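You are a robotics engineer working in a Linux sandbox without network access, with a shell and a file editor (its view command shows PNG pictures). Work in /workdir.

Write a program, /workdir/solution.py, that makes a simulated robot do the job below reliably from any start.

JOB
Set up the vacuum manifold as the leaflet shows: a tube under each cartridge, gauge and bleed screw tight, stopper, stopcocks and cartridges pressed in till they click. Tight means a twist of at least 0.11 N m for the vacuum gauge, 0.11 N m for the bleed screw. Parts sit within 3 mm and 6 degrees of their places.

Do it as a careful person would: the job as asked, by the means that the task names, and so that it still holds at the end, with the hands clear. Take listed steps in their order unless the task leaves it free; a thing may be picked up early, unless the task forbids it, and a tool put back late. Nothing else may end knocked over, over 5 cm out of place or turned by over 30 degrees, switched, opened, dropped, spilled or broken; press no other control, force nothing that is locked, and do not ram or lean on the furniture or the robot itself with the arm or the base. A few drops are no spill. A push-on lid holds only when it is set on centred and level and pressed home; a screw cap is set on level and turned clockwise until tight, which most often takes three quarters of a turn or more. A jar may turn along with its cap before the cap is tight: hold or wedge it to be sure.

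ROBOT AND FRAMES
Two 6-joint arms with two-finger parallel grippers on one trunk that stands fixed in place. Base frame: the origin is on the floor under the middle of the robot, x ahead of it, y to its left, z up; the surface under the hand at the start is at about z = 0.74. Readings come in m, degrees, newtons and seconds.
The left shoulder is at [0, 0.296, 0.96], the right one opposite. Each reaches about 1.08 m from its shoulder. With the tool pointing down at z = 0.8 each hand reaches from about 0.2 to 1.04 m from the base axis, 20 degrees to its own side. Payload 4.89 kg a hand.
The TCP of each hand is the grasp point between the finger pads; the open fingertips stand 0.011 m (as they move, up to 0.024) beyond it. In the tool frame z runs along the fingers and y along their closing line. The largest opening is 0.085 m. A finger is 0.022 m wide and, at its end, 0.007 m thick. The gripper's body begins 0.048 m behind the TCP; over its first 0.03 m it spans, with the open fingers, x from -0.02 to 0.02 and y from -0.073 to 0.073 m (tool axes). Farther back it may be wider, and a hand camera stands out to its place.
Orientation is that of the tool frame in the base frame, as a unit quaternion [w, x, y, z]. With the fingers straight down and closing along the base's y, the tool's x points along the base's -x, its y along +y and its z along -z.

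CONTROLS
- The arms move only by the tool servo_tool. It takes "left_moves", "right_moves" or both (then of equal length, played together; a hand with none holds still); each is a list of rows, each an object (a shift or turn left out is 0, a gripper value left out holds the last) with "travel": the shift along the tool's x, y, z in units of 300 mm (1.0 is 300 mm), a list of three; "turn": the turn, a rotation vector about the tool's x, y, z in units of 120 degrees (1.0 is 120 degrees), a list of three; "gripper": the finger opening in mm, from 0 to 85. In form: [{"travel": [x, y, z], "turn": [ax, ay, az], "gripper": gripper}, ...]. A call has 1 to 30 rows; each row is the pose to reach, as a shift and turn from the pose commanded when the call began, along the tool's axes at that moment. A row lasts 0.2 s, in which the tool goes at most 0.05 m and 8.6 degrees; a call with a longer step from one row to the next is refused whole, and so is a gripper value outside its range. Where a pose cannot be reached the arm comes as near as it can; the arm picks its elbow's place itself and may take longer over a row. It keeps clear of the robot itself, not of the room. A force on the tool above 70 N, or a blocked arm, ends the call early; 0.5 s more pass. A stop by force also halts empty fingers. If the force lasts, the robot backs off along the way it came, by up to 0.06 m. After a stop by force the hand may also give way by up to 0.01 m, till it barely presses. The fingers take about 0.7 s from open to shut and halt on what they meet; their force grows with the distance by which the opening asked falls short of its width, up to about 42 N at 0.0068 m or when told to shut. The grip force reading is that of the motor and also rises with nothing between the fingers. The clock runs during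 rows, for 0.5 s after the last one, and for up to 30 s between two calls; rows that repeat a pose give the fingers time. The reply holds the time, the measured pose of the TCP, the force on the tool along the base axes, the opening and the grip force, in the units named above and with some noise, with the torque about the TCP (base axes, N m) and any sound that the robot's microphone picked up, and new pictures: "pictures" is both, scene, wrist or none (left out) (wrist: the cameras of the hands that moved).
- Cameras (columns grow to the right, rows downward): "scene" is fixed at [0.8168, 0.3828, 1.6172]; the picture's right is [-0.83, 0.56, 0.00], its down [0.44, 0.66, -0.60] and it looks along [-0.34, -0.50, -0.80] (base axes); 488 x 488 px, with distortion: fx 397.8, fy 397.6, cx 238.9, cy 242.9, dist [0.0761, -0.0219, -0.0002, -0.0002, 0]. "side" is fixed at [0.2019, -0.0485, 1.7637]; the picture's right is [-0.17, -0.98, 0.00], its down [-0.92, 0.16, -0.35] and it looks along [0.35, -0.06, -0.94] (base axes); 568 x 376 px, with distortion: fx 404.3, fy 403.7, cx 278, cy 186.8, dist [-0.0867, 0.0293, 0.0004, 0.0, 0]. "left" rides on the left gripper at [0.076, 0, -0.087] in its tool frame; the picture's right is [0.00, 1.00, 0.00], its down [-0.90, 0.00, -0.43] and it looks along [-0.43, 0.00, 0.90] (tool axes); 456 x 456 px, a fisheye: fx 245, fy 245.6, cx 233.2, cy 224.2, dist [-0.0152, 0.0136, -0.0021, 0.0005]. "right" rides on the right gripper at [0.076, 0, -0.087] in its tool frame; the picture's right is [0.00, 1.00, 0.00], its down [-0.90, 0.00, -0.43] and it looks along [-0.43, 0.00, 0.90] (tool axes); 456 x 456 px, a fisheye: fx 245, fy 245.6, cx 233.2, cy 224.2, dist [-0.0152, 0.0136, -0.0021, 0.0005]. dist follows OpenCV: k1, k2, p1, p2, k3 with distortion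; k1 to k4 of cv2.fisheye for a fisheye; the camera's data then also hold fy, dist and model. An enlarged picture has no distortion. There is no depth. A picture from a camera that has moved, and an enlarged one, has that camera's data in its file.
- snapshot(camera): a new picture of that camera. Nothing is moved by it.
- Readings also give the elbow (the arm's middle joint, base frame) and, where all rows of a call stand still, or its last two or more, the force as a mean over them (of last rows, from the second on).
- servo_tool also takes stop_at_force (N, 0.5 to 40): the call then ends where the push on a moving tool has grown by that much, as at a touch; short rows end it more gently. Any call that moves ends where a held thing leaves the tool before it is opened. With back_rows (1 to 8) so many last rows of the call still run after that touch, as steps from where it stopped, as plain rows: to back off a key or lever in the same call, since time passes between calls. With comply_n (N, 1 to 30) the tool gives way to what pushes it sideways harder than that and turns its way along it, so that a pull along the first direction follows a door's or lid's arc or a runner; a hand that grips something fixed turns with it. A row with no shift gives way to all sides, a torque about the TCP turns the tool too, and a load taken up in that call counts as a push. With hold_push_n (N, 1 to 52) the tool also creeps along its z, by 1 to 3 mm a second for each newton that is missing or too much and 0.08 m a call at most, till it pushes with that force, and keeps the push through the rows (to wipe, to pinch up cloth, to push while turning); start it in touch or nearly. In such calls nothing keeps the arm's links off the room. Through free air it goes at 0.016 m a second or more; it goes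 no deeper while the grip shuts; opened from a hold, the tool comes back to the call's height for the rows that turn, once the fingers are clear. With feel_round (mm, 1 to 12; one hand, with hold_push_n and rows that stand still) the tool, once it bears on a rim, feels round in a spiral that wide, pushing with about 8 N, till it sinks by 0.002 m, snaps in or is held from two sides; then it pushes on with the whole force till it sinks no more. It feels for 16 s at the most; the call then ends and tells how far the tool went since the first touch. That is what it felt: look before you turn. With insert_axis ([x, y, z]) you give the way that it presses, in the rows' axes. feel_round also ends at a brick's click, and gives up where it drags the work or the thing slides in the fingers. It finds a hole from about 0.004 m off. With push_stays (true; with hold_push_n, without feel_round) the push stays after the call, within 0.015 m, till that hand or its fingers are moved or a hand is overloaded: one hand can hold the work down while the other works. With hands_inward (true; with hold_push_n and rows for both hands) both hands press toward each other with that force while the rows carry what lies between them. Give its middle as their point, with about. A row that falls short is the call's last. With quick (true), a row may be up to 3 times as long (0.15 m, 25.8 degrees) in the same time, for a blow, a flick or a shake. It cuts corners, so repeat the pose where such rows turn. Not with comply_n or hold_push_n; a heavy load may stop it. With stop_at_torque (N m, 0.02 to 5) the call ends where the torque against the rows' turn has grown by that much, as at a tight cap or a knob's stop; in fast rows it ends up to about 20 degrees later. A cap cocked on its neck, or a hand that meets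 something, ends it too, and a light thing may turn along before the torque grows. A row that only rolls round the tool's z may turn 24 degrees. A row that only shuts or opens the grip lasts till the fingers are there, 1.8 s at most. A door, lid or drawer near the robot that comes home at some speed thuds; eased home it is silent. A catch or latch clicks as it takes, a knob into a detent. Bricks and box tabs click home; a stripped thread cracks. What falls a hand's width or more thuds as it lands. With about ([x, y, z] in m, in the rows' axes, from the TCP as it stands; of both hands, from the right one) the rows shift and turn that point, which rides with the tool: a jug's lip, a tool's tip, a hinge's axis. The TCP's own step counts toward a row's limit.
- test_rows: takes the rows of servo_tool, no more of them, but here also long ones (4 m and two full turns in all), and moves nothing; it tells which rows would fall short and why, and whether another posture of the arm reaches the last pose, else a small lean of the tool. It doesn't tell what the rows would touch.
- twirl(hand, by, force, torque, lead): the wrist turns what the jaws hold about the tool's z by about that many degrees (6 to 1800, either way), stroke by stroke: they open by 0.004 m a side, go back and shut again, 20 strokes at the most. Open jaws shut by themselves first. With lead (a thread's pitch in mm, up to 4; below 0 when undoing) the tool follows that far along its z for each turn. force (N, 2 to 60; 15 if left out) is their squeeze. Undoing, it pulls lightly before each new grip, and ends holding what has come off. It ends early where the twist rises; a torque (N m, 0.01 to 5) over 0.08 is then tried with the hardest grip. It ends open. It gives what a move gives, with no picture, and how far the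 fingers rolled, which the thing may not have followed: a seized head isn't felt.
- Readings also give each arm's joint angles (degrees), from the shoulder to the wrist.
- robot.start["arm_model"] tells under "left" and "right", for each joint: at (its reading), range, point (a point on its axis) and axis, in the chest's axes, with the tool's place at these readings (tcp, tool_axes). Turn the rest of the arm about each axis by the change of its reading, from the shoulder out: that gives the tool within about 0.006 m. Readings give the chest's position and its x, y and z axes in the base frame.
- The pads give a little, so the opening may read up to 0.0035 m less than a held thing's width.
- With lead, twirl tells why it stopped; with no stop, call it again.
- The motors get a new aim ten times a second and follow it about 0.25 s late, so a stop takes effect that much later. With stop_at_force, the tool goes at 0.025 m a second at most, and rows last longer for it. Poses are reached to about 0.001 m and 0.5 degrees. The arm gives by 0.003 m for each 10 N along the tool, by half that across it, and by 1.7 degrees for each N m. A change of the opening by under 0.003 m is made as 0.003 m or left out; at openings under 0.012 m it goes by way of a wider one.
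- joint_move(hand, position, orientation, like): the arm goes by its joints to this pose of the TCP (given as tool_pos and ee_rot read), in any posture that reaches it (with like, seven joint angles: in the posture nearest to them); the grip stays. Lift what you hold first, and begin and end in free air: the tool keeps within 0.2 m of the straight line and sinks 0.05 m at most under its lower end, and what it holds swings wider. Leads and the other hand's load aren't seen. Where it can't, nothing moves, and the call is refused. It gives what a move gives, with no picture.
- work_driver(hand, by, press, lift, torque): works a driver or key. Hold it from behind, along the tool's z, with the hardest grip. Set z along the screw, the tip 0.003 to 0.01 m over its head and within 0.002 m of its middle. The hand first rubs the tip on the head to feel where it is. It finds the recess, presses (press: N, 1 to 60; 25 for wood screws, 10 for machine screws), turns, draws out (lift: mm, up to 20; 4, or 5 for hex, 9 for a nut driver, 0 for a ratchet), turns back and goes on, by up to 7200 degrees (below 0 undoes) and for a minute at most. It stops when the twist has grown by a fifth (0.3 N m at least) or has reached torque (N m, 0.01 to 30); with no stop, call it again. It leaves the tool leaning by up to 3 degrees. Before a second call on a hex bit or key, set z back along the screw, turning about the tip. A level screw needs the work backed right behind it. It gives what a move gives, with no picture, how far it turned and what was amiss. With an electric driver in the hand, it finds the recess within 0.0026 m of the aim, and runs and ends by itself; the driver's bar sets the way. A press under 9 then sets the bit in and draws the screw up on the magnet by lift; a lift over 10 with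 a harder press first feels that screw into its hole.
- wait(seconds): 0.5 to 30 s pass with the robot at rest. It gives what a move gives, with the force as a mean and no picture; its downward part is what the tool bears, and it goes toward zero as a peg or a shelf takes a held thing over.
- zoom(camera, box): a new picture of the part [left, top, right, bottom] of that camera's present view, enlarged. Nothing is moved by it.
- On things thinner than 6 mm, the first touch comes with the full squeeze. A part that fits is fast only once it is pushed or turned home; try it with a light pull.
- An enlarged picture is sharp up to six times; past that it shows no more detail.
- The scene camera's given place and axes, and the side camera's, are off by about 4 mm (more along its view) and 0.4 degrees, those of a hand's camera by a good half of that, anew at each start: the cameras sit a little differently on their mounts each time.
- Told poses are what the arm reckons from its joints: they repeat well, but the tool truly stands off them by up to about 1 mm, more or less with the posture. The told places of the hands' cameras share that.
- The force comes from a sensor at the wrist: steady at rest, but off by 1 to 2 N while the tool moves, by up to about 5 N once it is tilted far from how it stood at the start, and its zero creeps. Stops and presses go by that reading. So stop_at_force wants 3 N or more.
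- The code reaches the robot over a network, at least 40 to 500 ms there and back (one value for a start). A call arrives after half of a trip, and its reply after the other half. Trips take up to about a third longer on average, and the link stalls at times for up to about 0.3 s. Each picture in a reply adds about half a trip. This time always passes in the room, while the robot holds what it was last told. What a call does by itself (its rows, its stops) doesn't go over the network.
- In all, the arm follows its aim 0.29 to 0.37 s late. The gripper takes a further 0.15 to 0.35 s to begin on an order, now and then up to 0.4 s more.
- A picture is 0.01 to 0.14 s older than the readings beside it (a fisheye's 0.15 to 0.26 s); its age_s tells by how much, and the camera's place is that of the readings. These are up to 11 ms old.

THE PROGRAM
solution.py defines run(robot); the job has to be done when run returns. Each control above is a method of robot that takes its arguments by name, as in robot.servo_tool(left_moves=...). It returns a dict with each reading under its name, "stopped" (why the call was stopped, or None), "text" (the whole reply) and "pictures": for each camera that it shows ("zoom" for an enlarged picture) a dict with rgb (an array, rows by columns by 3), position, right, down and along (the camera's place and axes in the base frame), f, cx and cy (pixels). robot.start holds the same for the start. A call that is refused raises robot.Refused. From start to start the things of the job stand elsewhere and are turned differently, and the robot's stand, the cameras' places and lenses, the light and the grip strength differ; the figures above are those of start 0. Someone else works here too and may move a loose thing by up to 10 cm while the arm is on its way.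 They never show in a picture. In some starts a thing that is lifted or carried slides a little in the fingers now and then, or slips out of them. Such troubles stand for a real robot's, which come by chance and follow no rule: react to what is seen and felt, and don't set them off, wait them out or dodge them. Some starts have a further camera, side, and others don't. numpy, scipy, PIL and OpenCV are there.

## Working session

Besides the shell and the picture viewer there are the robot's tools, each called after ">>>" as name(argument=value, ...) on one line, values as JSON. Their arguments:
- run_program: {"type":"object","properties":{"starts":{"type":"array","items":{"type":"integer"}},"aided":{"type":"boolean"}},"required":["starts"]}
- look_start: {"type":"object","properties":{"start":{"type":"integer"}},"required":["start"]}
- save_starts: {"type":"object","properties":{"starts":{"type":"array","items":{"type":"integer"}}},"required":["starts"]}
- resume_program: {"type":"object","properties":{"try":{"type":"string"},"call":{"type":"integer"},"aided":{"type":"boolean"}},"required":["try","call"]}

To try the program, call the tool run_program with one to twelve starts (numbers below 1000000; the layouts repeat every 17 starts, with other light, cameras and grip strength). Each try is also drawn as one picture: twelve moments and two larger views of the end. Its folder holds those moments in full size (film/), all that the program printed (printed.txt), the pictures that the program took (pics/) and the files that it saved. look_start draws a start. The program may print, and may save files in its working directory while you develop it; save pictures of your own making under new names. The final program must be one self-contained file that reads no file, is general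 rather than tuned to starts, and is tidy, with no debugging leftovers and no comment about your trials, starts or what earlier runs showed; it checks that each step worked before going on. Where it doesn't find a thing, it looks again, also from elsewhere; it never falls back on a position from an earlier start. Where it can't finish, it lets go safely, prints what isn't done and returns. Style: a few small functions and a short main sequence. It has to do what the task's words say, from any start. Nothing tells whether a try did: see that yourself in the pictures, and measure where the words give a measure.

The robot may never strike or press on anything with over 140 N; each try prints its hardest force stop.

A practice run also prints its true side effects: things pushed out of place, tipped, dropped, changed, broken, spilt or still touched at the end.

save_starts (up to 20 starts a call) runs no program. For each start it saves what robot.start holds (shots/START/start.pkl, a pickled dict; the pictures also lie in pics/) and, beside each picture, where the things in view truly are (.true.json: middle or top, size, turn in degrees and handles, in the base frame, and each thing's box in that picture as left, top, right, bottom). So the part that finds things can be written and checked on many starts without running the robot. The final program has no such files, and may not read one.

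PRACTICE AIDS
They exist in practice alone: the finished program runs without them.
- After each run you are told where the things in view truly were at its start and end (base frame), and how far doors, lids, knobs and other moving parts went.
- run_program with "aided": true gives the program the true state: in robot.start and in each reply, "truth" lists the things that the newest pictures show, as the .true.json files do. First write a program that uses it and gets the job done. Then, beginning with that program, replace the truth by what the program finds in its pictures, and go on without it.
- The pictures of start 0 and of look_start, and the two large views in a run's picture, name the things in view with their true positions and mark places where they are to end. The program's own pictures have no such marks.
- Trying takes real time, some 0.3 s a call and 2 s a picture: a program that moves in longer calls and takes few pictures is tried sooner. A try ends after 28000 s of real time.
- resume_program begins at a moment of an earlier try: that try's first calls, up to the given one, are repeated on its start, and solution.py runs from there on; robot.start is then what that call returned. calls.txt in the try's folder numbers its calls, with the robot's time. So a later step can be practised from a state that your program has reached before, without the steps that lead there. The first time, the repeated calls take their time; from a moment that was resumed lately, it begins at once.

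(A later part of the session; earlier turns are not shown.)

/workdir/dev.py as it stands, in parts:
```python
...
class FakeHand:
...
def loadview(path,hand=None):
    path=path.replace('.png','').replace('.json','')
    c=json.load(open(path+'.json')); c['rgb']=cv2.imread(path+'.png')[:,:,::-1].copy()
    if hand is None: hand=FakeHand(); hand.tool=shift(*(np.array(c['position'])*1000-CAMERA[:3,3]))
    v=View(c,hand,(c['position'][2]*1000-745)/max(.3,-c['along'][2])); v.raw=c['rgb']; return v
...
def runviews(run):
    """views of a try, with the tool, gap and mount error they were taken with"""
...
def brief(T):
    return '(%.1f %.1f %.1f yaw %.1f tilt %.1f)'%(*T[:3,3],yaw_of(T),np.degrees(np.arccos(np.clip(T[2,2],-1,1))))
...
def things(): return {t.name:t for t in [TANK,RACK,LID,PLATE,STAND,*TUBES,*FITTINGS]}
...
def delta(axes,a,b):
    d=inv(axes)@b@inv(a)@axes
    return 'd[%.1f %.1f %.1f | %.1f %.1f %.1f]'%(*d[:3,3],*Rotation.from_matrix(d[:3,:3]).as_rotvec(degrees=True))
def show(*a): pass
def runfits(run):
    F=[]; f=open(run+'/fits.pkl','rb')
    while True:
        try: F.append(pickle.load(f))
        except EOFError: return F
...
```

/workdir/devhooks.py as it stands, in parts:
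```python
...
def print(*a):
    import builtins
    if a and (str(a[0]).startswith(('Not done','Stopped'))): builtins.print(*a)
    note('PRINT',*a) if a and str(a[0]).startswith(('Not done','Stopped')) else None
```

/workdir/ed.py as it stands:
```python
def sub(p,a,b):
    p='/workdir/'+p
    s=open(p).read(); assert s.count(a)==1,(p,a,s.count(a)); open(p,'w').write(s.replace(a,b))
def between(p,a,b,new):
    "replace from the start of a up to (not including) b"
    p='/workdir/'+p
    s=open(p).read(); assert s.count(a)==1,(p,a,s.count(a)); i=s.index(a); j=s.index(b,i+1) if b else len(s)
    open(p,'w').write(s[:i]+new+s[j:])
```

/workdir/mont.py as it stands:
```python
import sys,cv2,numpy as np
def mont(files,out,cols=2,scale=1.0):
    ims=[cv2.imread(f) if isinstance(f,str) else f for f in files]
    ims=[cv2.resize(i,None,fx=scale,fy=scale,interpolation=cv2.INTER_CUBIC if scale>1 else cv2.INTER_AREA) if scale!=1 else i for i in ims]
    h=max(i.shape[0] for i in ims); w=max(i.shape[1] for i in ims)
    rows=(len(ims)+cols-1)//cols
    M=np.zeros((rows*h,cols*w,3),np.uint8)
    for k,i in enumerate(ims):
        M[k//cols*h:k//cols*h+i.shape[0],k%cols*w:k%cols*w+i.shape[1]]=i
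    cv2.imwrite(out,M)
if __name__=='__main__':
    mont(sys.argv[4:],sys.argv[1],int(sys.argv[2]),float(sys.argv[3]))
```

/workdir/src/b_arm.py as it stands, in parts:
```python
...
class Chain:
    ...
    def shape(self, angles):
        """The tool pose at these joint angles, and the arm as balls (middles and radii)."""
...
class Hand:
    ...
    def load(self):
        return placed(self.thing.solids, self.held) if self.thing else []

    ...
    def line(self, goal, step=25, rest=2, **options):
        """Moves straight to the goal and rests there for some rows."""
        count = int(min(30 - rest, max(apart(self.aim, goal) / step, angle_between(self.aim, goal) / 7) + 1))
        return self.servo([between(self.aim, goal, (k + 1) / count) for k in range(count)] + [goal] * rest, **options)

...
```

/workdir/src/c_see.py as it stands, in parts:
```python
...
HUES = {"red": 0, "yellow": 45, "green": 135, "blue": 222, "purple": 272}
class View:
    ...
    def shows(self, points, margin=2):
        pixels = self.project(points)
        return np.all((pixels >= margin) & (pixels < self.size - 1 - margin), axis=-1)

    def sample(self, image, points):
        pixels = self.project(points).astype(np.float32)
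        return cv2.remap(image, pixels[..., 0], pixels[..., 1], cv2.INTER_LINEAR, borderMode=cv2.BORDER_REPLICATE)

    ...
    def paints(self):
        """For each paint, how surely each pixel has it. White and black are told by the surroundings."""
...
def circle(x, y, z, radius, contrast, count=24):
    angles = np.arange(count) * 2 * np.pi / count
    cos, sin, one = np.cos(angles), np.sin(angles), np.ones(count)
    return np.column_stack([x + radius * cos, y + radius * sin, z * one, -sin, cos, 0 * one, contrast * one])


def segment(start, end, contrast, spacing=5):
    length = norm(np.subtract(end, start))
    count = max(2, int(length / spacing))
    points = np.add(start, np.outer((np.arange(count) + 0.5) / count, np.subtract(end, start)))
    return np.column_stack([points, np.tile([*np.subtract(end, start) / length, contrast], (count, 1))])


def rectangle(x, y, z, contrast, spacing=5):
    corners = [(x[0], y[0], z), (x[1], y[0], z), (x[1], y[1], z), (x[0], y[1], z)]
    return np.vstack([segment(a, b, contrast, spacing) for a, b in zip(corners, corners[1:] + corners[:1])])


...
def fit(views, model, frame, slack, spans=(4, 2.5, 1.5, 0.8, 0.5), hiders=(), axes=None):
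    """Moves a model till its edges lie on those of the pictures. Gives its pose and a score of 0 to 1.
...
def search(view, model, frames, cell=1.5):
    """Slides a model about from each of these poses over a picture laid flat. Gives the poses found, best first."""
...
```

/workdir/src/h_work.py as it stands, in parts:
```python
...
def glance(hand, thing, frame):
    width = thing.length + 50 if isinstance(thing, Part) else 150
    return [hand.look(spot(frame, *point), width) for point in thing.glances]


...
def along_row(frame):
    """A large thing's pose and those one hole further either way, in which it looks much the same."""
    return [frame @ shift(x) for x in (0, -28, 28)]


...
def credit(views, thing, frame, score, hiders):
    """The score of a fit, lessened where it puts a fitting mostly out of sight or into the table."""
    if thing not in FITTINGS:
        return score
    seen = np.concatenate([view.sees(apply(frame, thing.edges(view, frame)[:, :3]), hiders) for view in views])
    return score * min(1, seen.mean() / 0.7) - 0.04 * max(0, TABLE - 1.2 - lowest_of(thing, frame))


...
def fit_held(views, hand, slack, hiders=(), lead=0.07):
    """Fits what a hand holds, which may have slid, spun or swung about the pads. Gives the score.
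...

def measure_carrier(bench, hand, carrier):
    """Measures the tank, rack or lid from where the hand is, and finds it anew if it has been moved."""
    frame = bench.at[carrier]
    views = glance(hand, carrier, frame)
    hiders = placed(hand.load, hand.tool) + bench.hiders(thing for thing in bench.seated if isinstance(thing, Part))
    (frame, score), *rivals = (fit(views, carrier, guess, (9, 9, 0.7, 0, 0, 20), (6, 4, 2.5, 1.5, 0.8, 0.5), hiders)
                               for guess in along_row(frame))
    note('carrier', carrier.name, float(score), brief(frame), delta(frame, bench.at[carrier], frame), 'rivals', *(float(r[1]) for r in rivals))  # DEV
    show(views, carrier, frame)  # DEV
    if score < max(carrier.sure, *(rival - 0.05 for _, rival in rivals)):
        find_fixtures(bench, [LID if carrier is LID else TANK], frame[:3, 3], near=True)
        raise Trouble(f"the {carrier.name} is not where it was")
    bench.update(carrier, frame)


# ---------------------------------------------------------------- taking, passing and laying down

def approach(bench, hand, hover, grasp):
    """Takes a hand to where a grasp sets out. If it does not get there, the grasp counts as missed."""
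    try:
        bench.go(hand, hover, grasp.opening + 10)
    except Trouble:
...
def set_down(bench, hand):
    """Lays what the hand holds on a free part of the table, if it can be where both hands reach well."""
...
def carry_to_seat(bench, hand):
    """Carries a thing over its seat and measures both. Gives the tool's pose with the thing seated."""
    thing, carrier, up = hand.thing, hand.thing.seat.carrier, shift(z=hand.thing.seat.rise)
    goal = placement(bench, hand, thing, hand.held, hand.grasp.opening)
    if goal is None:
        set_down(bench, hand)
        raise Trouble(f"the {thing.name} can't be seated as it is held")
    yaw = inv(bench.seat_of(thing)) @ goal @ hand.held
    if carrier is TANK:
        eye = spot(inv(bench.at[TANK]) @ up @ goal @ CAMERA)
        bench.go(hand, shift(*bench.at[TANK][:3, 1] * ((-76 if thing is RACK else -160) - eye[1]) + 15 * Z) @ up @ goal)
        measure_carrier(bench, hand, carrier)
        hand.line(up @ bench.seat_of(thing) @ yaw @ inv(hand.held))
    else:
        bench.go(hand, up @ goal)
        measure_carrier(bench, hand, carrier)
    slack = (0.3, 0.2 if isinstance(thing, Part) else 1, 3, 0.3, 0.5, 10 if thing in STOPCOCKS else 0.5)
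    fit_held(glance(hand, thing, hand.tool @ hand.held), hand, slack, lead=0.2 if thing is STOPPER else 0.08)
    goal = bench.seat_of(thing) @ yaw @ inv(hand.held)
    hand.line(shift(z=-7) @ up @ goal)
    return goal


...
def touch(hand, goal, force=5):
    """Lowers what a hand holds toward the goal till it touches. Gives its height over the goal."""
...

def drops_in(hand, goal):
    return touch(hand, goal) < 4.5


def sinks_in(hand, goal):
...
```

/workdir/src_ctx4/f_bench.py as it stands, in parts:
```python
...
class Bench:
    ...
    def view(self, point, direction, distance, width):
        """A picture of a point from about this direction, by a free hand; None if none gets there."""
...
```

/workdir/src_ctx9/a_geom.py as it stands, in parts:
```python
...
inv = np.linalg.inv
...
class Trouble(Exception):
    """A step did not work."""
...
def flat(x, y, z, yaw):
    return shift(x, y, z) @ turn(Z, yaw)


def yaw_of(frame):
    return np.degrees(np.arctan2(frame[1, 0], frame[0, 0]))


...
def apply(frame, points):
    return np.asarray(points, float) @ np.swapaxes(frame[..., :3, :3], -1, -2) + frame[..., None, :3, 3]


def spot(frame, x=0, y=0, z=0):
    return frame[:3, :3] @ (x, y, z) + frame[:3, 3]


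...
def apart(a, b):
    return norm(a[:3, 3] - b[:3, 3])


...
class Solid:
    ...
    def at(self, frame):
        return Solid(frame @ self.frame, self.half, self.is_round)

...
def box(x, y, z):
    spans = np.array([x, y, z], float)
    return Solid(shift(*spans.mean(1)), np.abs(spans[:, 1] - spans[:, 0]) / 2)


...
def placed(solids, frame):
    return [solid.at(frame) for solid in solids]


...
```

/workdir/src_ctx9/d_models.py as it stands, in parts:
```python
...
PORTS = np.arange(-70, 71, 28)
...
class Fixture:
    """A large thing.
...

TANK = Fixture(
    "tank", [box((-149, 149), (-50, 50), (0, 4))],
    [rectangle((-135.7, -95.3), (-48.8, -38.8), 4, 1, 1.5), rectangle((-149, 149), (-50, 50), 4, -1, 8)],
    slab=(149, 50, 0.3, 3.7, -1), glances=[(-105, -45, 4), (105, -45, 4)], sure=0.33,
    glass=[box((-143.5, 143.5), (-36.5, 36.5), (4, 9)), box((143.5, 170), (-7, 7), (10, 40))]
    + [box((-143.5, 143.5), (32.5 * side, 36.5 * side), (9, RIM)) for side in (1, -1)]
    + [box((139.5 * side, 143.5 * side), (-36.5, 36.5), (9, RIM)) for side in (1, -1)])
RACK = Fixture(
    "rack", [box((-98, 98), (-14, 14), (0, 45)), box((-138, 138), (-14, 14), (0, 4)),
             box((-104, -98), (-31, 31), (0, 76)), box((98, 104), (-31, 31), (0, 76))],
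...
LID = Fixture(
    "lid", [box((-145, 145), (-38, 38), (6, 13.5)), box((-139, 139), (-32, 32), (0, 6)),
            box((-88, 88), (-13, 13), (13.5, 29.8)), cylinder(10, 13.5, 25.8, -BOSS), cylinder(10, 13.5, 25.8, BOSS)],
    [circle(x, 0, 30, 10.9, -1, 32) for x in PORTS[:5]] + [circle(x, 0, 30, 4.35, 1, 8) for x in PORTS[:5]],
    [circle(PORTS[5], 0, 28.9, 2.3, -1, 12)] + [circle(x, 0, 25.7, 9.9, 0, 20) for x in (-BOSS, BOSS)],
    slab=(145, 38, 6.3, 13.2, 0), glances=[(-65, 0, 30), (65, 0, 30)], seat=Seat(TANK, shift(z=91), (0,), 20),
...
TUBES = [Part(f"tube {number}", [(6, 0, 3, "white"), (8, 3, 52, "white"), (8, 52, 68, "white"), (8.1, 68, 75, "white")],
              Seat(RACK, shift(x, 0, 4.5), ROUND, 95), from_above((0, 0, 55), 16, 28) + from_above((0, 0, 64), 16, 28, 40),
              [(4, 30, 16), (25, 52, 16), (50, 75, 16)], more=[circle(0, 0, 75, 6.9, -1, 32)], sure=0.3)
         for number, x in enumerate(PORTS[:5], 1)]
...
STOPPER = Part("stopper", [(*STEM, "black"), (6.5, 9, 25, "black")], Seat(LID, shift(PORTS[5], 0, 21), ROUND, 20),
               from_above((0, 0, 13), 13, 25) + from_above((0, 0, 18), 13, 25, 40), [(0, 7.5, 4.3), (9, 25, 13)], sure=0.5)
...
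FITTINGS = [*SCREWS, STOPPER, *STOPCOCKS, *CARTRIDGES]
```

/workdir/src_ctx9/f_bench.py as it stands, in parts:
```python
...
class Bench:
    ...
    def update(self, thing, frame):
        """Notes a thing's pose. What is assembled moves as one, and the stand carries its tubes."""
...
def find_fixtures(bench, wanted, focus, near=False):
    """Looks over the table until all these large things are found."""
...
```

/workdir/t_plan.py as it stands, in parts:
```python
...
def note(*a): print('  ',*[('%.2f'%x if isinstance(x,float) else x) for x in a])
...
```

```bash
cd /workdir && cat > t_tank3.py <<'E'
from dev import *
import os
if not os.path.exists('tankcases.pkl'):
    C=[]
    for run in sorted(glob.glob('runs/03[012]_*')):
        try: A=runfits(run)
        except: continue
        F=[r for r in A if r['thing']=='tank']
        if not F: continue
        V={v.n:v for v in runviews(run)}
        H=[r for r in A if r['thing'] in('rack','lid')]
        L=[r['frame'] for r in A if r['thing']=='lid' and r['views'][0]>F[-1]['views'][0]+8 and abs(r['frame'][2,3]-830.5)<2.5][:8]
        if len(L)<3: continue
        ref=flat(*np.median([l[:2,3] for l in L],0),740,np.median([yaw_of(l) for l in L]))
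        for r in F[:1]+F[-1:]:
            h=[x for x in H if x['views'][0]>r['views'][0]][0]; th=things()[h['thing']]
            views=[V[n] for n in r['views']]; hv=V[h['views'][0]]
            if apart(r['frame'],ref)>8: continue
            C.append((run[5:],th.name,[dict(path=v.path,eye=v.hand.eye,tool=v.tool,gap=v.gap) for v in views],views[0].tool@inv(hv.tool)@h['frame'],r['frame'],ref))
    pickle.dump(C,open('tankcases.pkl','wb'))
def cases():
    for name,th,vs,held,f,ref in pickle.load(open('tankcases.pkl','rb')):
        views=[]
        for d in vs:
            h=FakeHand(); h.eye,h.tool,h.gap=d['eye'],d['tool'],d['gap']; views.append(loadview(d['path'],h))
        yield name,th,views,placed(things()[th].solids,held),f,ref
CASES=list(cases())
def trial(label,model,verbose=False):
    E={'rack':[],'lid':[]}; S=[]
    for name,th,views,hid,f,ref in CASES:
        for d in (flat(2,2,0,.5),flat(-2,-2,0,.5),flat(0,2,0,-.5)):
            g,s=fit(views,model,ref@d,(9,9,.7,0,0,20),(6,4,2.5,1.5,.8,.5),hid)
            e=inv(ref)@g; E[th].append((e[0,3],spot(e,-100)[1],spot(e,100)[1])); S.append(s)
        if verbose: print(name,th,np.array(E[th][-3:]).round(1).tolist(),round(s,2))
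    for th in E:
        e=np.array(E[th]); print(label,th,len(e),'mean',e.mean(0),'sd',e.std(0),'max',np.abs(e).max(0))
    print('   scores',np.percentile(S,[0,10,50,100]))
label=rectangle((-135.7,-95.3),(-48.8,-38.8),4,1,1.5)
def tank(more,slab,marks=None):
    return Fixture('tank',TANK.opaque,marks or [label,rectangle((-149,149),(-50,50),4,-1,8)],more,slab=slab)
if __name__=='__main__':
    trial('now',TANK)
    trial('top0 noslab',tank([],None,[label,rectangle((-149,149),(-50,50),4,0,3)]))
    trial('top0+ -1',tank([rectangle((-149,149),(-50,50),3.8,0,3)],None))
    trial('slab0',tank([],(149,50,.3,3.7,0)))
E
time python3 t_tank3.py
```

```text
now rack 90 mean [ 0.1  -0.56 -1.92] sd [0.8  1.95 1.37] max [2.13 5.33 5.34]
now lid 93 mean [-0.52 -0.24 -1.18] sd [2.1  0.61 1.09] max [5.69 1.9  2.87]
   scores [0.24 0.38 0.53 0.74]
top0 noslab rack 90 mean [ 0.   -0.78 -1.46] sd [0.78 1.66 1.27] max [1.88 4.77 4.48]
top0 noslab lid 93 mean [-0.78  0.14  0.2 ] sd [1.82 0.57 0.98] max [5.93 1.91 3.01]
   scores [0.3  0.48 0.59 0.76]
top0+ -1 rack 90 mean [-0.03 -0.81 -1.63] sd [0.78 1.64 1.24] max [1.83 4.42 4.65]
top0+ -1 lid 93 mean [-0.84  0.13  0.11] sd [1.84 0.75 1.25] max [5.5  2.58 2.97]
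   scores [0.28 0.42 0.51 0.76]
slab0 rack 90 mean [ 0.02 -0.72 -1.47] sd [0.76 1.81 1.34] max [1.81 5.39 5.34]
slab0 lid 93 mean [-0.8  -0.05  0.43] sd [1.73 0.63 1.63] max [5.37 1.99 3.88]
   scores [0.29 0.39 0.54 0.74]
real	1m6.486s
user	0m59.167s
sys	0m2.833s
```

```bash
cd /workdir && cat > t_tmp.py <<'E'
from t_tank3 import *
acc=[]
xs=np.arange(-100,84,.125); ys=np.arange(-36,-54,-.125)
G=np.dstack([*np.meshgrid(xs,ys),np.full((len(ys),len(xs)),4.)])
M=tank([],None,[label,rectangle((-149,149),(-50,50),4,0,3)])
for name,th,views,hid,f,ref in CASES:
    if th!='rack': continue
    g,s=fit(views,M,ref,(9,9,.7,0,0,20),(4,2.5,1.5,.8,.5),hid)
    if s<.66: continue
    P=apply(g,G.reshape(-1,3)).reshape(G.shape)
    im=np.zeros(G.shape,np.float32)
    for v in views:
        m=v.shows(P); im[m]=v.sample(v.raw.astype(np.float32),P)[m]
    acc.append(im); print(name,round(s,2))
out=np.vstack(acc[:6])[:,:,::-1].astype(np.uint8).copy()
for x in PORTS: cv2.line(out,(int((x+100)*8),0),(int((x+100)*8),len(out)),(0,0,255),1)
for k in range(min(6,len(acc))): cv2.line(out,(0,k*len(ys)+64),(out.shape[1],k*len(ys)+64),(0,255,0),1)
cv2.imwrite('v/a.png',out)
E
python3 t_tmp.py
```

```text
030_start23 0.75
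030_start25 0.68
030_start26 0.69
030_start28 0.69
030_start33 0.68
030_start34 0.7
030_start35 0.68
030_start41 0.74
031_start27 0.76
031_start29 0.73
031_start30 0.67
031_start54 0.7
032_start46 0.71
032_start48 0.7
032_start52 0.68
032_start59 0.67
```

View /workdir/v/a.png

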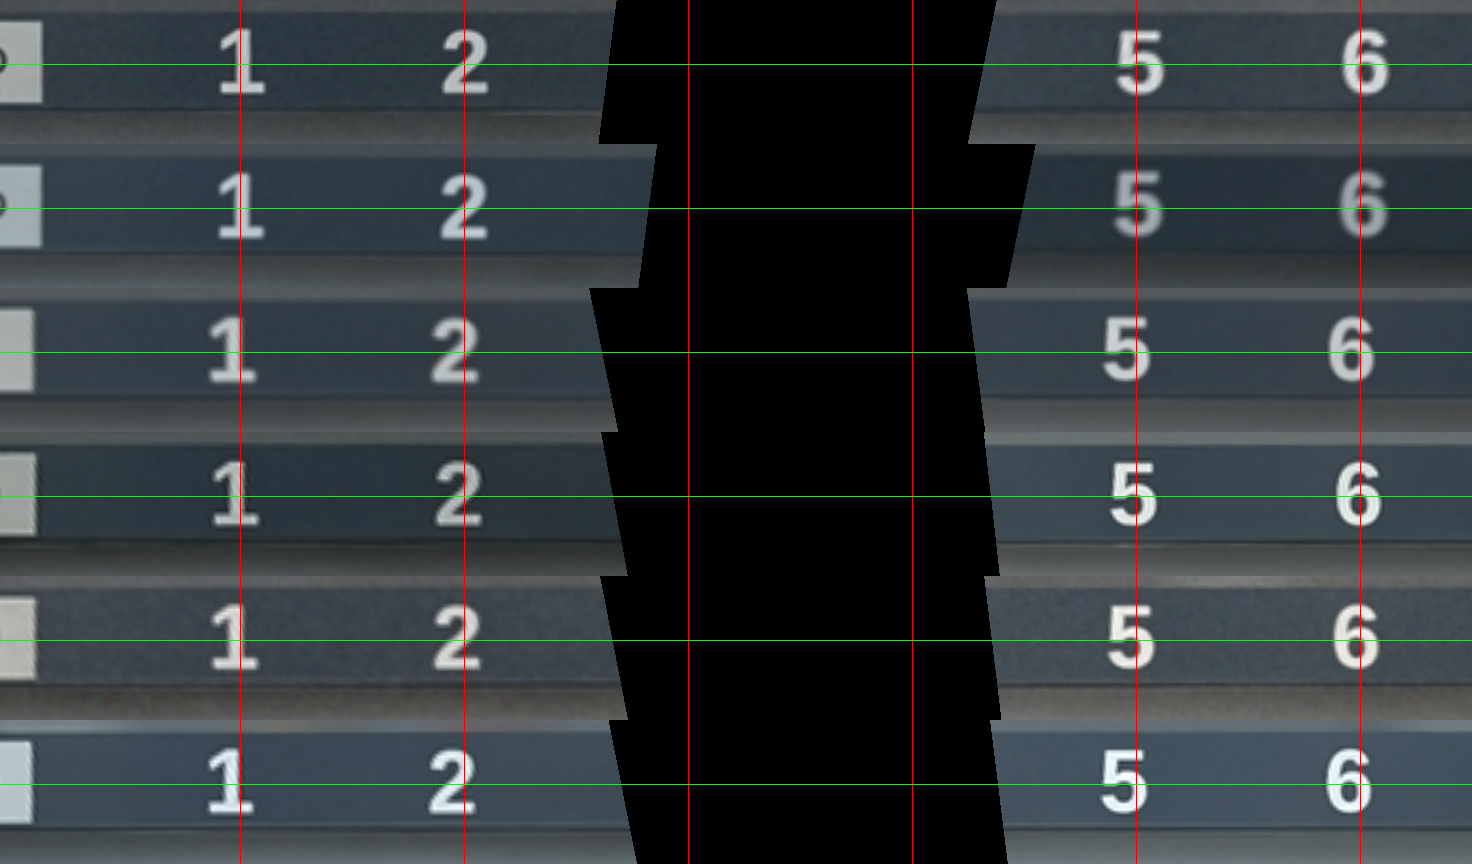

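```bash
cd /workdir && cat > t_tmp.py <<'E'
from t_tank3 import *
digits=[segment((x-1.5*s,-43.8-3.9*s,4),(x+1.5*s,-43.8-3.9*s,4),1,.6) for x in PORTS for s in (1,-1) if x!=14]+[circle(70,-45,4,2.75,1,16),circle(70,-45,4,1.25,-1,12)]
top=rectangle((-149,149),(-50,50),4,0,3)
trial('top0+digits',tank(digits,None,[label,top]))
trial('top0(5)+digits',tank(digits,None,[label,rectangle((-149,149),(-50,50),4,0,6)]))
trial('marks+top0+digits',tank(digits+[top],None))
trial('top0',tank([],None,[label,top]),True)
E
time python3 t_tmp.py | cut -c1-150
```

```text
top0+digits rack 90 mean [-0.1  -0.77 -1.1 ] sd [0.82 1.6  0.92] max [2.22 4.42 3.9 ]
top0+digits lid 93 mean [-0.58  0.11  0.37] sd [1.37 0.56 0.75] max [5.07 1.8  2.31]
   scores [0.28 0.51 0.67 0.79]
top0(5)+digits rack 90 mean [ 0.04 -0.63 -1.07] sd [0.94 1.85 0.96] max [2.51 5.21 4.59]
top0(5)+digits lid 93 mean [-0.19  0.01  0.3 ] sd [0.93 0.48 0.63] max [2.91 1.06 2.24]
   scores [0.27 0.67 0.74 0.82]
marks+top0+digits rack 90 mean [-0.1  -0.82 -1.26] sd [0.78 1.51 1.13] max [2.11 4.21 4.36]
marks+top0+digits lid 93 mean [-0.57  0.1   0.19] sd [1.48 0.64 1.01] max [5.09 2.41 2.68]
   scores [0.28 0.44 0.59 0.77]
030_start22 rack [[-0.4, -0.0, -0.5], [-0.9, 0.0, -0.5], [-0.7, 0.0, -0.5]] 0.62
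030_start22 lid [[-0.7, 0.6, 1.0], [-5.9, 1.1, 1.4], [-0.7, 0.6, 1.0]] 0.56
030_start23 rack [[0.2, -2.1, -1.9], [0.2, -2.1, -1.9], [0.7, 2.0, -2.3]] 0.31
030_start23 lid [[-1.1, -0.3, -0.4], [-0.9, -0.6, -2.4], [-1.1, -0.3, -0.4]] 0.61
030_start25 rack [[0.5, -1.4, -1.3], [0.5, -1.4, -2.8], [0.5, -1.4, -1.3]] 0.68
030_start25 lid [[-0.2, 0.3, 0.4], [0.0, -0.1, -1.6], [-0.2, 0.3, 0.4]] 0.61
030_start26 rack [[-0.1, -3.2, -2.1], [-0.1, -3.2, -2.1], [0.1, 3.8, -1.3]] 0.33
030_start26 lid [[0.6, -0.1, 0.2], [-3.3, 1.6, 1.9], [0.6, -0.1, 0.2]] 0.63
030_start28 rack [[0.5, -1.4, -1.0], [0.3, -1.5, -3.9], [0.5, -1.4, -1.0]] 0.69
030_start28 lid [[0.1, 0.0, 0.2], [-2.7, 0.8, 0.9], [0.0, 0.1, 0.3]] 0.57
030_start31 rack [[-0.8, -0.8, 0.3], [-0.5, -1.1, -3.7], [-0.8, -0.9, 0.3]] 0.65
030_start31 lid [[-0.5, -0.2, -0.1], [-3.1, 0.9, 1.1], [-0.5, -0.2, -0.1]] 0.59
030_start32 rack [[-1.0, -2.0, -1.0], [-0.7, -2.3, -4.3], [-0.6, 4.8, -0.6]] 0.46
030_start32 lid [[0.9, 0.1, 0.2], [1.1, -0.1, -1.9], [0.9, 0.1, 0.2]] 0.63
030_start33 rack [[0.5, -0.6, -1.1], [0.5, -0.6, -1.1], [0.5, -0.6, -1.1]] 0.68
030_start33 lid [[-2.0, -0.2, 0.2], [-1.7, -0.5, -2.0], [-2.0, -0.2, 0.2]] 0.63
030_start34 rack [[1.9, -2.5, -1.2], [1.9, -2.5, -1.2], [1.5, 4.5, -0.8]] 0.36
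030_start34 lid [[1.8, 0.4, 1.1], [-4.0, 0.4, 1.2], [1.1, 0.5, 1.2]] 0.56
030_start35 rack [[-0.5, -1.4, -1.5], [-0.5, -1.4, -1.5], [-0.5, -1.4, -1.5]] 0.68
030_start35 lid [[-0.9, 0.3, -0.2], [-1.4, 0.8, 0.1], [-0.9, 0.3, -0.2]] 0.55
030_start36 rack [[-0.9, -0.9, -1.2], [-0.9, -0.9, -1.2], [-0.9, -0.9, -1.2]] 0.63
030_start36 lid [[-0.2, 0.4, 1.0], [0.5, -0.0, -3.0], [-0.2, 0.4, 1.0]] 0.59
030_start41 rack [[0.6, -1.4, -0.9], [0.6, -1.4, -1.0], [0.6, -1.4, -0.9]] 0.74
030_start41 lid [[1.3, -1.0, 0.3], [-2.4, 0.0, 1.4], [1.3, -1.0, 0.3]] 0.56
031_start27 rack [[-0.7, -2.0, 0.3], [-0.4, -2.3, -3.9], [-0.6, 2.7, 0.1]] 0.4
031_start27 lid [[2.3, -0.4, 0.3], [-3.5, -0.8, -1.8], [-3.7, -0.3, 0.4]] 0.62
031_start29 rack [[-0.3, -1.6, 0.2], [-0.3, -1.7, -2.0], [-0.3, -1.6, 0.2]] 0.73
031_start29 lid [[0.0, 0.7, 0.4], [-2.7, 1.9, 1.6], [-0.1, 0.7, 0.4]] 0.58
031_start30 rack [[0.1, 0.4, 1.1], [-0.1, 0.1, -3.0], [0.6, 0.1, -3.0]] 0.56
031_start30 lid [[-0.2, 0.9, 1.5], [-0.6, -0.9, -0.3], [-0.2, 0.9, 1.5]] 0.65
031_start38 rack [[0.5, -1.7, -1.2], [1.2, -2.0, -4.4], [1.1, 0.9, -1.0]] 0.4
031_start38 lid [[-0.4, 0.6, 0.9], [-5.3, 0.9, -2.3], [-0.4, 0.6, 0.9]] 0.62
031_start42 rack [[1.3, -3.3, -1.5], [1.2, -3.4, -4.5], [1.2, 3.6, -0.0]] 0.36
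031_start42 lid [[0.2, 0.5, 0.9], [-3.7, 0.3, -2.8], [0.2, 0.5, 0.9]] 0.56
031_start43 rack [[-0.1, -0.9, 0.4], [-0.2, -1.2, -2.6], [-0.1, -0.9, 0.4]] 0.57
031_start43 lid [[0.1, -0.2, 0.3], [-0.9, 0.3, 0.7], [0.0, -0.1, 0.3]] 0.57
031_start49 rack [[0.6, -1.7, -0.8], [1.4, -1.9, -4.5], [0.6, -1.7, -0.8]] 0.62
031_start49 lid [[1.1, -0.7, -0.0], [1.1, -1.0, -2.0], [1.1, -0.6, 0.1]] 0.58
031_start54 rack [[-0.0, 0.4, 0.1], [0.4, 0.3, -2.5], [0.4, 0.3, -2.5]] 0.51
031_start54 lid [[0.2, -0.1, -0.4], [-5.8, -0.1, -0.3], [0.2, -0.0, -0.4]] 0.56
032_start39 rack [[0.5, -1.2, -0.6], [0.5, -1.2, -0.6], [0.5, -1.2, -0.6]] 0.65
032_start39 lid [[0.3, 0.1, 0.5], [-5.0, 0.7, 1.0], [0.3, 0.1, 0.5]] 0.59
032_start40 rack [[-1.2, -1.5, -2.0], [-1.2, -1.5, -2.0], [-1.2, -1.5, -2.0]] 0.65
032_start40 lid [[-0.2, 0.2, 0.8], [0.0, -0.3, -1.3], [-0.2, 0.2, 0.8]] 0.61
032_start46 rack [[-0.6, -2.4, -1.4], [-0.6, -2.4, -1.4], [-0.7, 2.5, -1.1]] 0.31
032_start46 lid [[0.6, 0.0, 0.2], [-5.1, 0.3, 0.5], [0.6, 0.0, 0.2]] 0.56
032_start48 rack [[-0.6, -1.0, -0.5], [-0.9, -1.1, -2.6], [-0.5, -1.2, -2.4]] 0.59
032_start48 lid [[0.6, -0.7, 0.3], [0.1, -0.8, 0.3], [0.6, -0.7, 0.3]] 0.58
032_start52 rack [[0.4, -0.4, -1.4], [0.4, -0.4, -1.4], [0.4, -0.4, -1.4]] 0.67
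032_start52 lid [[-1.4, 0.8, 1.0], [-1.6, 1.0, -0.7], [-1.4, 0.8, 1.0]] 0.6
032_start58 rack [[0.5, -1.1, -0.5], [0.7, -1.2, -2.8], [0.5, -1.1, -0.5]] 0.66
032_start58 lid [[1.6, 0.2, 0.7], [-0.9, 1.2, 1.8], [1.6, 0.2, 0.7]] 0.59
032_start59 rack [[0.7, -1.7, -0.6], [0.6, -1.9, -4.2], [0.5, -1.5, -0.4]] 0.62
032_start59 lid [[1.0, 0.5, 0.4], [-4.6, 0.9, 0.7], [1.0, 0.5, 0.4]] 0.61
032_start60 lid [[0.8, -0.5, 0.4], [-5.2, -0.3, 0.5], [0.8, -0.5, 0.4]] 0.56
032_start62 rack [[-0.1, 0.5, -0.4], [0.4, 0.2, -4.1], [-0.1, 0.5, -0.4]] 0.62
032_start62 lid [[-0.6, -0.5, -0.1], [-1.4, -0.0, 0.3], [-0.6, -0.5, -0.1]] 0.59
032_start67 rack [[-1.8, -2.6, -2.6], [-1.7, -2.7, -2.6], [-1.0, 4.6, -1.9]] 0.3
032_start67 lid [[-1.5, 0.6, 0.7], [-1.3, 0.2, -1.5], [-1.5, 0.6, 0.7]] 0.63
032_start68 rack [[-1.2, 0.4, 0.0], [-0.7, 0.0, -3.1], [-1.2, 0.4, 0.0]] 0.57
032_start68 lid [[-1.1, 0.3, 0.4], [-1.1, 0.3, 0.4], [-1.1, 0.3, 0.4]] 0.6
top0 rack 90 mean [ 0.   -0.78 -1.46] sd [0.78 1.66 1.27] max [1.88 4.77 4.48]
top0 lid 93 mean [-0.78  0.14  0.2 ] sd [1.82 0.57 0.98] max [5.93 1.91 3.01]
   scores [0.3  0.48 0.59 0.76]
real	0m17.339s
user	0m17.084s
sys	0m0.186s
```

```bash
cd /workdir && cat > t_tmp.py <<'E'
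from t_tank3 import *
digits=[segment((x-1.5*s,-43.8-3.9*s,4),(x+1.5*s,-43.8-3.9*s,4),1,.6) for x in PORTS for s in (1,-1) if x!=14]+[circle(70,-45,4,2.75,1,16),circle(70,-45,4,1.25,-1,12)]
def trial(label,model,starts,spans,verbose=False):
    E={'rack':[],'lid':[]}; S=[]
    for name,th,views,hid,f,ref in CASES:
        for d in (flat(3,3,0,.7),flat(-3,-3,0,.7),flat(0,3,0,-.7)):
            g,s=fit(views,model,ref@d,(9,9,.7,0,0,20),(6,4,2.5,1.5,.8,.5),hid)
            g,s=max([(g,s)]+[fit(views,model,g@st,(9,9,.7,0,0,20),spans,hid) for st in starts],key=lambda i:i[1])
            e=inv(ref)@g; E[th].append((e[0,3],spot(e,-100)[1],spot(e,100)[1])); S.append(s)
        if verbose: print(name,th,np.array(E[th][-3:]).round(1).tolist(),round(s,2))
    for th in E:
        e=np.array(E[th]); print(label,th,len(e),'mean',e.mean(0),'sd',e.std(0),'max',np.abs(e).max(0))
    print('   scores',np.percentile(S,[0,10,50,100]))
M=tank(digits,None,[label,rectangle((-149,149),(-50,50),4,0,6)])
M2=tank(digits+[rectangle((-149,149),(-50,50),4,0,6)],None)
st=[flat(x,y,0,w) for x,y,w in ((3,0,0),(-3,0,0),(0,2,1),(0,2,-1),(0,-2,1),(0,-2,-1))]
trial('6 starts',M,st,(2.5,1.5,.8,.5))
trial('6 starts, marks',M2,st,(2.5,1.5,.8,.5))
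trial('6 starts, now',TANK,st,(2.5,1.5,.8,.5))
E
time python3 t_tmp.py | cut -c1-150
```

```text
6 starts rack 90 mean [ 0.04 -0.29 -0.78] sd [1.11 2.11 1.45] max [4.31 7.81 5.43]
6 starts lid 93 mean [-0.2  -0.03  0.45] sd [0.91 0.75 0.55] max [2.91 5.31 1.83]
   scores [0.35 0.46 0.73 0.82]
6 starts, marks rack 90 mean [-0.03 -0.35 -0.9 ] sd [1.01 1.88 1.28] max [4.46 5.46 4.78]
6 starts, marks lid 93 mean [-0.3  -0.04  0.25] sd [1.17 0.76 0.86] max [4.88 5.15 3.34]
   scores [0.31 0.42 0.62 0.8 ]
6 starts, now rack 90 mean [ 0.15 -0.02 -0.41] sd [0.77 2.55 2.39] max [1.99 6.23 7.  ]
6 starts, now lid 93 mean [-0.19 -0.31 -0.98] sd [1.88 0.65 1.06] max [6.23 2.43 4.3 ]
   scores [0.31 0.42 0.57 0.74]
real	0m52.262s
user	0m51.408s
sys	0m0.171s
```

```bash
cd /workdir && cat > t_tmp.py <<'E'
from t_tank3 import *
digits=[segment((x-1.5*s,-43.8-3.9*s,4),(x+1.5*s,-43.8-3.9*s,4),1,.6) for x in PORTS for s in (1,-1) if x!=14]+[circle(70,-45,4,2.75,1,16),circle(70,-45,4,1.25,-1,12)]
def trial(label,model,starts,spans,verbose=False):
    E={'rack':[],'lid':[]}; S=[]
    for name,th,views,hid,f,ref in CASES:
        for d in (flat(3,3,0,.7),flat(-3,-3,0,.7),flat(0,3,0,-.7)):
            g,s=max([fit(views,model,ref@d@st,(9,9,.7,0,0,20),spans,hid) for st in starts],key=lambda i:i[1])
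            e=inv(ref)@g; E[th].append((e[0,3],spot(e,-100)[1],spot(e,100)[1])); S.append(s)
        if verbose: print(name,th,np.array(E[th][-3:]).round(1).tolist(),round(s,2))
    for th in E:
        e=np.array(E[th]); print(label,th,len(e),'mean',e.mean(0),'sd',e.std(0),'max',np.abs(e).max(0))
    print('   scores',np.percentile(S,[0,10,50,100]))
M=tank(digits,None,[label,rectangle((-149,149),(-50,50),4,0,6)])
M2=tank(digits+[rectangle((-149,149),(-50,50),4,0,6)],None)
st=[flat(0,y,0,w) for y in (0,3,-3) for w in (0,1,-1)]
trial('9 starts',M,st,(6,4,2.5,1.5,.8,.5))
trial('9 starts marks',M2,st,(6,4,2.5,1.5,.8,.5))
st=[flat(0,y,0,0) for y in (0,2,-2,4,-4)]
trial('5 starts',M,st,(6,4,2.5,1.5,.8,.5))
trial('5 starts marks',M2,st,(6,4,2.5,1.5,.8,.5))
E
time python3 t_tmp.py | cut -c1-150
```

```text
9 starts rack 90 mean [-0.13 -1.28 -1.01] sd [0.83 1.   0.84] max [1.73 3.42 4.39]
9 starts lid 93 mean [-0.19  0.01  0.41] sd [0.9  0.48 0.52] max [2.91 1.16 1.81]
   scores [0.5  0.7  0.75 0.82]
9 starts marks rack 90 mean [-0.22 -1.3  -1.07] sd [0.76 1.   0.91] max [1.66 3.41 4.58]
9 starts marks lid 93 mean [-0.48  0.03  0.42] sd [1.25 0.52 0.57] max [5.06 1.62 1.78]
   scores [0.36 0.56 0.63 0.8 ]
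5 starts rack 90 mean [-0.13 -1.28 -1.01] sd [0.83 1.   0.85] max [1.72 3.47 4.59]
5 starts lid 93 mean [-0.19  0.01  0.39] sd [0.96 0.48 0.59] max [3.39 1.16 2.45]
   scores [0.43 0.7  0.75 0.82]
5 starts marks rack 90 mean [-0.22 -1.3  -1.11] sd [0.77 1.01 0.98] max [1.67 3.53 4.7 ]
5 starts marks lid 93 mean [-0.46  0.02  0.42] sd [1.26 0.52 0.6 ] max [5.06 1.46 2.33]
   scores [0.36 0.56 0.63 0.8 ]
real	1m49.300s
user	1m43.248s
sys	0m0.245s
```

```bash
cd /workdir && python3 - <<'E'
from ed import *
sub('src/d_models.py','''TANK = Fixture(
    "tank", [box((-149, 149), (-50, 50), (0, 4))],
    [rectangle((-135.7, -95.3), (-48.8, -38.8), 4, 1, 1.5), rectangle((-149, 149), (-50, 50), 4, -1, 8)],
''','''LABEL = rectangle((-135.7, -95.3), (-48.8, -38.8), 4, 1, 1.5)
TANK = Fixture(
    "tank", [box((-149, 149), (-50, 50), (0, 4))], [LABEL, rectangle((-149, 149), (-50, 50), 4, -1, 8)],
''')
sub('src/d_models.py','''RACK = Fixture(
''','''# From close by, the numbers on the tank's foot show, and its outline may lie against a darker shadow.
TANK_NEAR = Fixture(
    "tank", TANK.opaque, [LABEL, rectangle((-149, 149), (-50, 50), 4, 0, 6)],
    [segment((x - 1.5 * side, -43.8 - 3.9 * side, 4), (x + 1.5 * side, -43.8 - 3.9 * side, 4), 1, 0.6)
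     for x in np.delete(PORTS, 3) for side in (1, -1)] + [circle(70, -45, 4, 2.75, 1, 16), circle(70, -45, 4, 1.25, -1, 12)],
    sure=0.45)
RACK = Fixture(
''')
sub('src/d_models.py',"more=[circle(0, 0, 75, 6.9, -1, 32)], sure=0.3)","more=[circle(0, 0, 75, 6.9, -1, 32)], sure=0.38)")
between('src/h_work.py','def measure_carrier(','# ---------------------------------------------------------------- taking','''def measure_carrier(bench, hand, carrier):
    """Measures the tank, rack or lid from where the hand is, and finds it anew if it has been moved."""
    frame, model = bench.at[carrier], TANK_NEAR if carrier is TANK else carrier
    views = glance(hand, carrier, frame)
    hiders = placed(hand.load, hand.tool) + bench.hiders(thing for thing in bench.seated if isinstance(thing, Part))

    def fitted(guess):
        return fit(views, model, guess, (9, 9, 0.7, 0, 0, 20), (6, 4, 2.5, 1.5, 0.8, 0.5), hiders)

    nearby = itertools.product((0, 3, -3), (0, 1, -1)) if carrier is TANK else [(0, 0)]
    frame, score = max((fitted(frame @ flat(0, y, 0, yaw)) for y, yaw in nearby), key=lambda item: item[1])
    rival = max(fitted(guess)[1] for guess in along_row(frame)[1:])
    note('carrier', carrier.name, float(score), brief(frame), delta(frame, bench.at[carrier], frame), 'rival', float(rival))  # DEV
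    show(views, carrier, frame)  # DEV
    if score < max(model.sure, rival - 0.05):
        find_fixtures(bench, [LID if carrier is LID else TANK], frame[:3, 3], near=True)
        raise Trouble(f"the {carrier.name} is not where it was")
    bench.update(carrier, frame)


''')
sub('src/h_work.py','''    """The score of a fit, lessened where it puts a fitting mostly out of sight or into the table."""
    if thing not in FITTINGS:
        return score
''','''    """The score of a fit, lessened where it puts a tube on something coloured, or a fitting out of sight or into the table."""
    if thing in TUBES:
        axis = apply(frame, np.outer(range(5, 75, 5), Z))[None]
        return score * (1 - np.mean([view.sample(sum(view.paints[hue] for hue in HUES), axis) for view in views]))
    if thing not in FITTINGS:
        return score
''')
sub('src/h_work.py','''    fit_held(glance(hand, thing, hand.tool @ hand.held), hand, slack, lead=0.2 if thing is STOPPER else 0.08)
''','''    score = fit_held(glance(hand, thing, hand.tool @ hand.held), hand, slack, lead=0.2 if thing is STOPPER else 0.08)
    if isinstance(thing, Fixture) and score < thing.sure:
        set_down(bench, hand)
        raise Trouble(f"the {thing.name} hangs askew in the fingers")
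''')
sub('src/h_work.py','''def drops_in(hand, goal):
    return touch(hand, goal) < 4.5
''','''def drops_in(hand, goal):
    """Whether a thing goes down to the goal without levering the fingers apart."""
    return touch(hand, goal) < 4.5 and hand.gap < hand.grasp.width + 1.1
''')
E
grep -n "def between" -A8 ed.py; grep -h "^## held \(lid\|tube\)" runs/03[012]*/log.txt | awk '{print $3, $NF}' | sort | uniq -c | tr '\n' ' '; for r in runs/03[012]*; do awk '/## held lid/{f=1} /## seated lid|TROUBLE/{f=0} f && / gap /{for(i=1;i<=NF;i++) if($i=="gap" && $(i+1)<40 && $(i+1)>m) m=$(i+1)} END{printf "%s ", m}' $r/log.txt; done; echo; grep -n "STOP" runs/032_start68/log.txt | grep -v "saf=" | cut -c1-220
```

```text
4:def between(p,a,b,new):
5-    "replace from the start of a up to (not including) b"
6-    p='/workdir/'+p
7-    s=open(p).read(); assert s.count(a)==1,(p,a,s.count(a)); i=s.index(a); j=s.index(b,i+1) if b else len(s)
8-    open(p,'w').write(s[:i]+new+s[j:])
      2 lid 25.80       6 lid 25.90      20 lid 26.00       3 lid 26.10       2 tube 14.80       1 tube 15.10       4 tube 15.20       1 tube 15.30      33 tube 15.50      46 tube 15.60      14 tube 15.70       2 tube 15.80      15 tube 15.90      25 tube 16.00      16 tube 16.10 26.00 26.00 26.00 26.00 26.00 25.90 26.00 25.90 26.00 26.00 26.00 26.00 25.90 26.00 26.00 26.00 25.90 26.00  25.90    25.90 25.80 26.00 26.10 26.00 26.00 26.00 26.00 26.10 25.80 26.10 26.00  
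```

```bash
cd /workdir && grep -n -i "force" runs/032_start68/calls.txt | head -5; grep -h "STOP" runs/032_start68/log.txt | awk '{for(i=1;i<=NF;i++) if($i ~ /^F\[/) {s=$0; sub(/.*F\[/,"",s); sub(/\].*/,"",s); split(s,a," "); if (a[1]^2+a[2]^2+a[3]^2>150) print; break}}' | cut -c1-200; grep -n "STOP" runs/032_start68/log.txt | grep -v "STOP [0-9]* force |$" | cut -c1-330 | head; N=1 ./lg 032_start68 "===== purple stopcock" 30 170
```

```text
## ===== purple stopcock call 411 t 1029.70
## measure purple stopcock 0.65 4 (680.1 -231.2 745.9 0.0 90.0) was (680.7 -230.7 746.5 -0.7 90.0)
## plan blue cartridge right pass w 15.50 less 0 room 4.19 (719.3 -211.8 768.4 138.2 167.4)
## plan blue cartridge right pass w 15.50 less 0 room 4.19 (719.3 -211.8 768.4 138.2 167.4)
## measure blue cartridge 0.58 4 (699.0 -194.2 747.4 -41.7 87.6) was (699.9 -194.4 748.0 -42.1 87.6)
## plan blue cartridge right pass w 15.50 less 0 room 3.62 (718.5 -211.5 767.8 138.5 167.4)
## plan purple stopcock right pass w 20 less 0 room 12.42 (683.5 -214.2 764.5 90.0 180.0)
## measure purple stopcock 0.63 4 (680.5 -231.1 745.7 -0.5 90.0) was (680.1 -231.2 745.9 0.0 90.0)
## plan purple stopcock right pass w 20 less 0 room 6.51 (684.0 -220.1 764.2 89.5 180.0)
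## offered purple stopcock 0.64 0.66 d[1.1 -1.2 -1.4 | 0.9 -0.2 -4.0] gap 20.00
## carrier lid 0.91 (616.2 -14.4 830.5 -91.6 0.0) d[-0.2 -0.2 0.7 | 0.0 0.0 0.0] rivals 0.75 0.74
## held purple stopcock 0.66 0.66 d[0.3 0.0 -1.1 | 0.0 0.0 -1.6] gap 12.70
## touch purple stopcock 0.18
## pressed purple stopcock 18 -1.12 True
## seated purple stopcock 0.74 d[-0.2 0.5 0.0 | 0.2 -0.0 0.9]
## ===== red cartridge call 463 t 1148.00
## plan red cartridge right seat w 15.50 less 0 room 34.67 (453.2 -357.3 767.4 -104.1 138.1)
## measure red cartridge 0.65 4 (438.9 -417.8 746.3 76.3 87.0) was (438.5 -414.9 746.3 77.7 86.9)
## plan red cartridge right seat w 15.50 less 0 room 34.41 (453.4 -360.2 767.3 -104.1 138.0)
## carrier lid 0.81 (615.6 -14.0 830.2 -91.7 0.0) d[-0.4 -0.6 -0.3 | -0.0 0.0 -0.1] rivals 0.71 0.73
## held red cartridge 0.44 0.44 d[-0.1 0.1 0.1 | 0.0 0.3 0.0] gap 15.60
## touch red cartridge 6.90
## pressed red cartridge 18 -0.70 True
## seated red cartridge 0.63 d[0.2 -0.4 -0.1 | 0.3 -0.3 0.0]
## ===== yellow cartridge call 484 t 1185.80
## plan yellow cartridge right pass w 15.50 less 0 room 18.36 (810.7 -115.4 767.6 -107.4 167.6)
## measure yellow cartridge 0.54 4 (803.1 -140.2 745.9 72.1 87.4) was (802.9 -140.2 747.2 72.1 87.4)
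## plan yellow cartridge right pass w 15.50 less 0 room 18.66 (810.9 -115.4 766.4 -107.5 167.6)
## offered yellow cartridge 0.65 0.65 d[0.3 2.1 -0.1 | 0.2 -0.5 0.0] gap 15.60
## carrier lid 0.79 (616.7 -13.9 829.7 -91.6 0.0) d[-0.1 1.1 -0.5 | 0.0 0.0 0.1] rivals 0.73 0.72
```

```bash
cd /workdir && head -c 600 runs/032_start68/calls.txt; echo; cat runs/032_start68/printed.txt | tail -5; python3 - <<'E'
import re
for l in open('runs/032_start68/log.txt'):
    m=re.search(r'F\[([^\]]*)\]',l)
    if m:
        f=[float(x) for x in m.group(1).split()]
        if max(map(abs,f))>29 or ('STOP' in l and 'stop_at_force' not in l and 'saf' not in l): print(l[:260].rstrip())
E
grep -n "stopped" runs/032_start68/log.txt | grep -v "stop_at_force" | cut -c1-420 | head -8
```

```text
1 2.9 s servo_tool
2 4.2 s servo_tool
3 4.3 s zoom
4 6.9 s servo_tool
5 8.2 s servo_tool
6 8.2 s zoom
7 12.5 s servo_tool
8 12.6 s zoom
9 15.9 s servo_tool
10 16.0 s zoom
11 19.5 s servo_tool
12 19.6 s zoom
13 25.2 s servo_tool
14 25.3 s zoom
15 29.1 s servo_tool
16 32.2 s servo_tool
17 32.2 s zoom
18 35.8 s servo_tool
19 39.0 s servo_tool
20 39.1 s zoom
21 54.4 s zoom
22 54.9 s zoom
23 55.3 s zoom
24 55.7 s zoom
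25 58.1 s servo_tool
26 58.1 s zoom
27 79.0 s servo_tool
28 79.0 s zoom
29 95.1 s servo_tool
30 95.2 s zoom
31 114.1 s servo_tool
32 114.2 s zoom
33 125.4 s servo_tool
34 125.5 s zoom
Not done: nothing
363:188 374.0s l servo moves=8 hold_push_n=20 insert_axis=[-0.002827892540083478, 5.199802407508517e-05, 0.9999960001519945] -> (616.1 -15.0 871.1 yaw -91.6 tilt 179.7) gap 26.0 F[ 1.   0.1 -1.5] T[0.04 0.01 0.02] stopped in row 4 (left hand): the force on the tool passed its limit at 70 N (the readings are from after the stop); the commanded pose is now the measured one stops so far: 1, the hardest at 70 N | stopped
399:214 492.2s r twirl hand=right by=1440 force=25 torque=0.17 lead=1.5 -> (619.0 104.1 893.6 yaw 141.6 tilt 178.9) gap 58.5 F[0.2 0.5 0.1] T[-0.06  0.06 -0.01] the twist at the wrist rose to the torque asked for stops so far: 1, the hardest at 70 N | fingers rolled: 1057.0 | strokes: 8 | stopped: the twist at the wrist rose to the torque asked for
432:238 692.1s r twirl hand=right by=1440 force=25 torque=0.17 lead=1.5 -> (612.6 -134.0 893.0 yaw 120.7 tilt 179.3) gap 39.3 F[-0.1  0.5 -0.4] T[-0.1  -0.01 -0.01] the twist at the wrist rose to the torque asked for stops so far: 1, the hardest at 70 N | fingers rolled: 330.0 | strokes: 4 | stopped: the twist at the wrist rose to the torque asked for
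609:374 959.9s l servo moves=8 hold_push_n=10 insert_axis=[0.001379617845856698, -0.001447599015072825, 0.9999980005538466] feel_round=4 -> (612.2 0.5 892.3 yaw -92.6 tilt 178.8) gap 20.0 F[1.9 0.1 1.3] T[-0.06  0.14  0.  ] stopped in row 8 (left hand): it sank and bears again, or is held from two sides; the commanded pose is now the measured one the left tool went since the first touch: [-0.0018, 0.0015, 0.0002] | s
```

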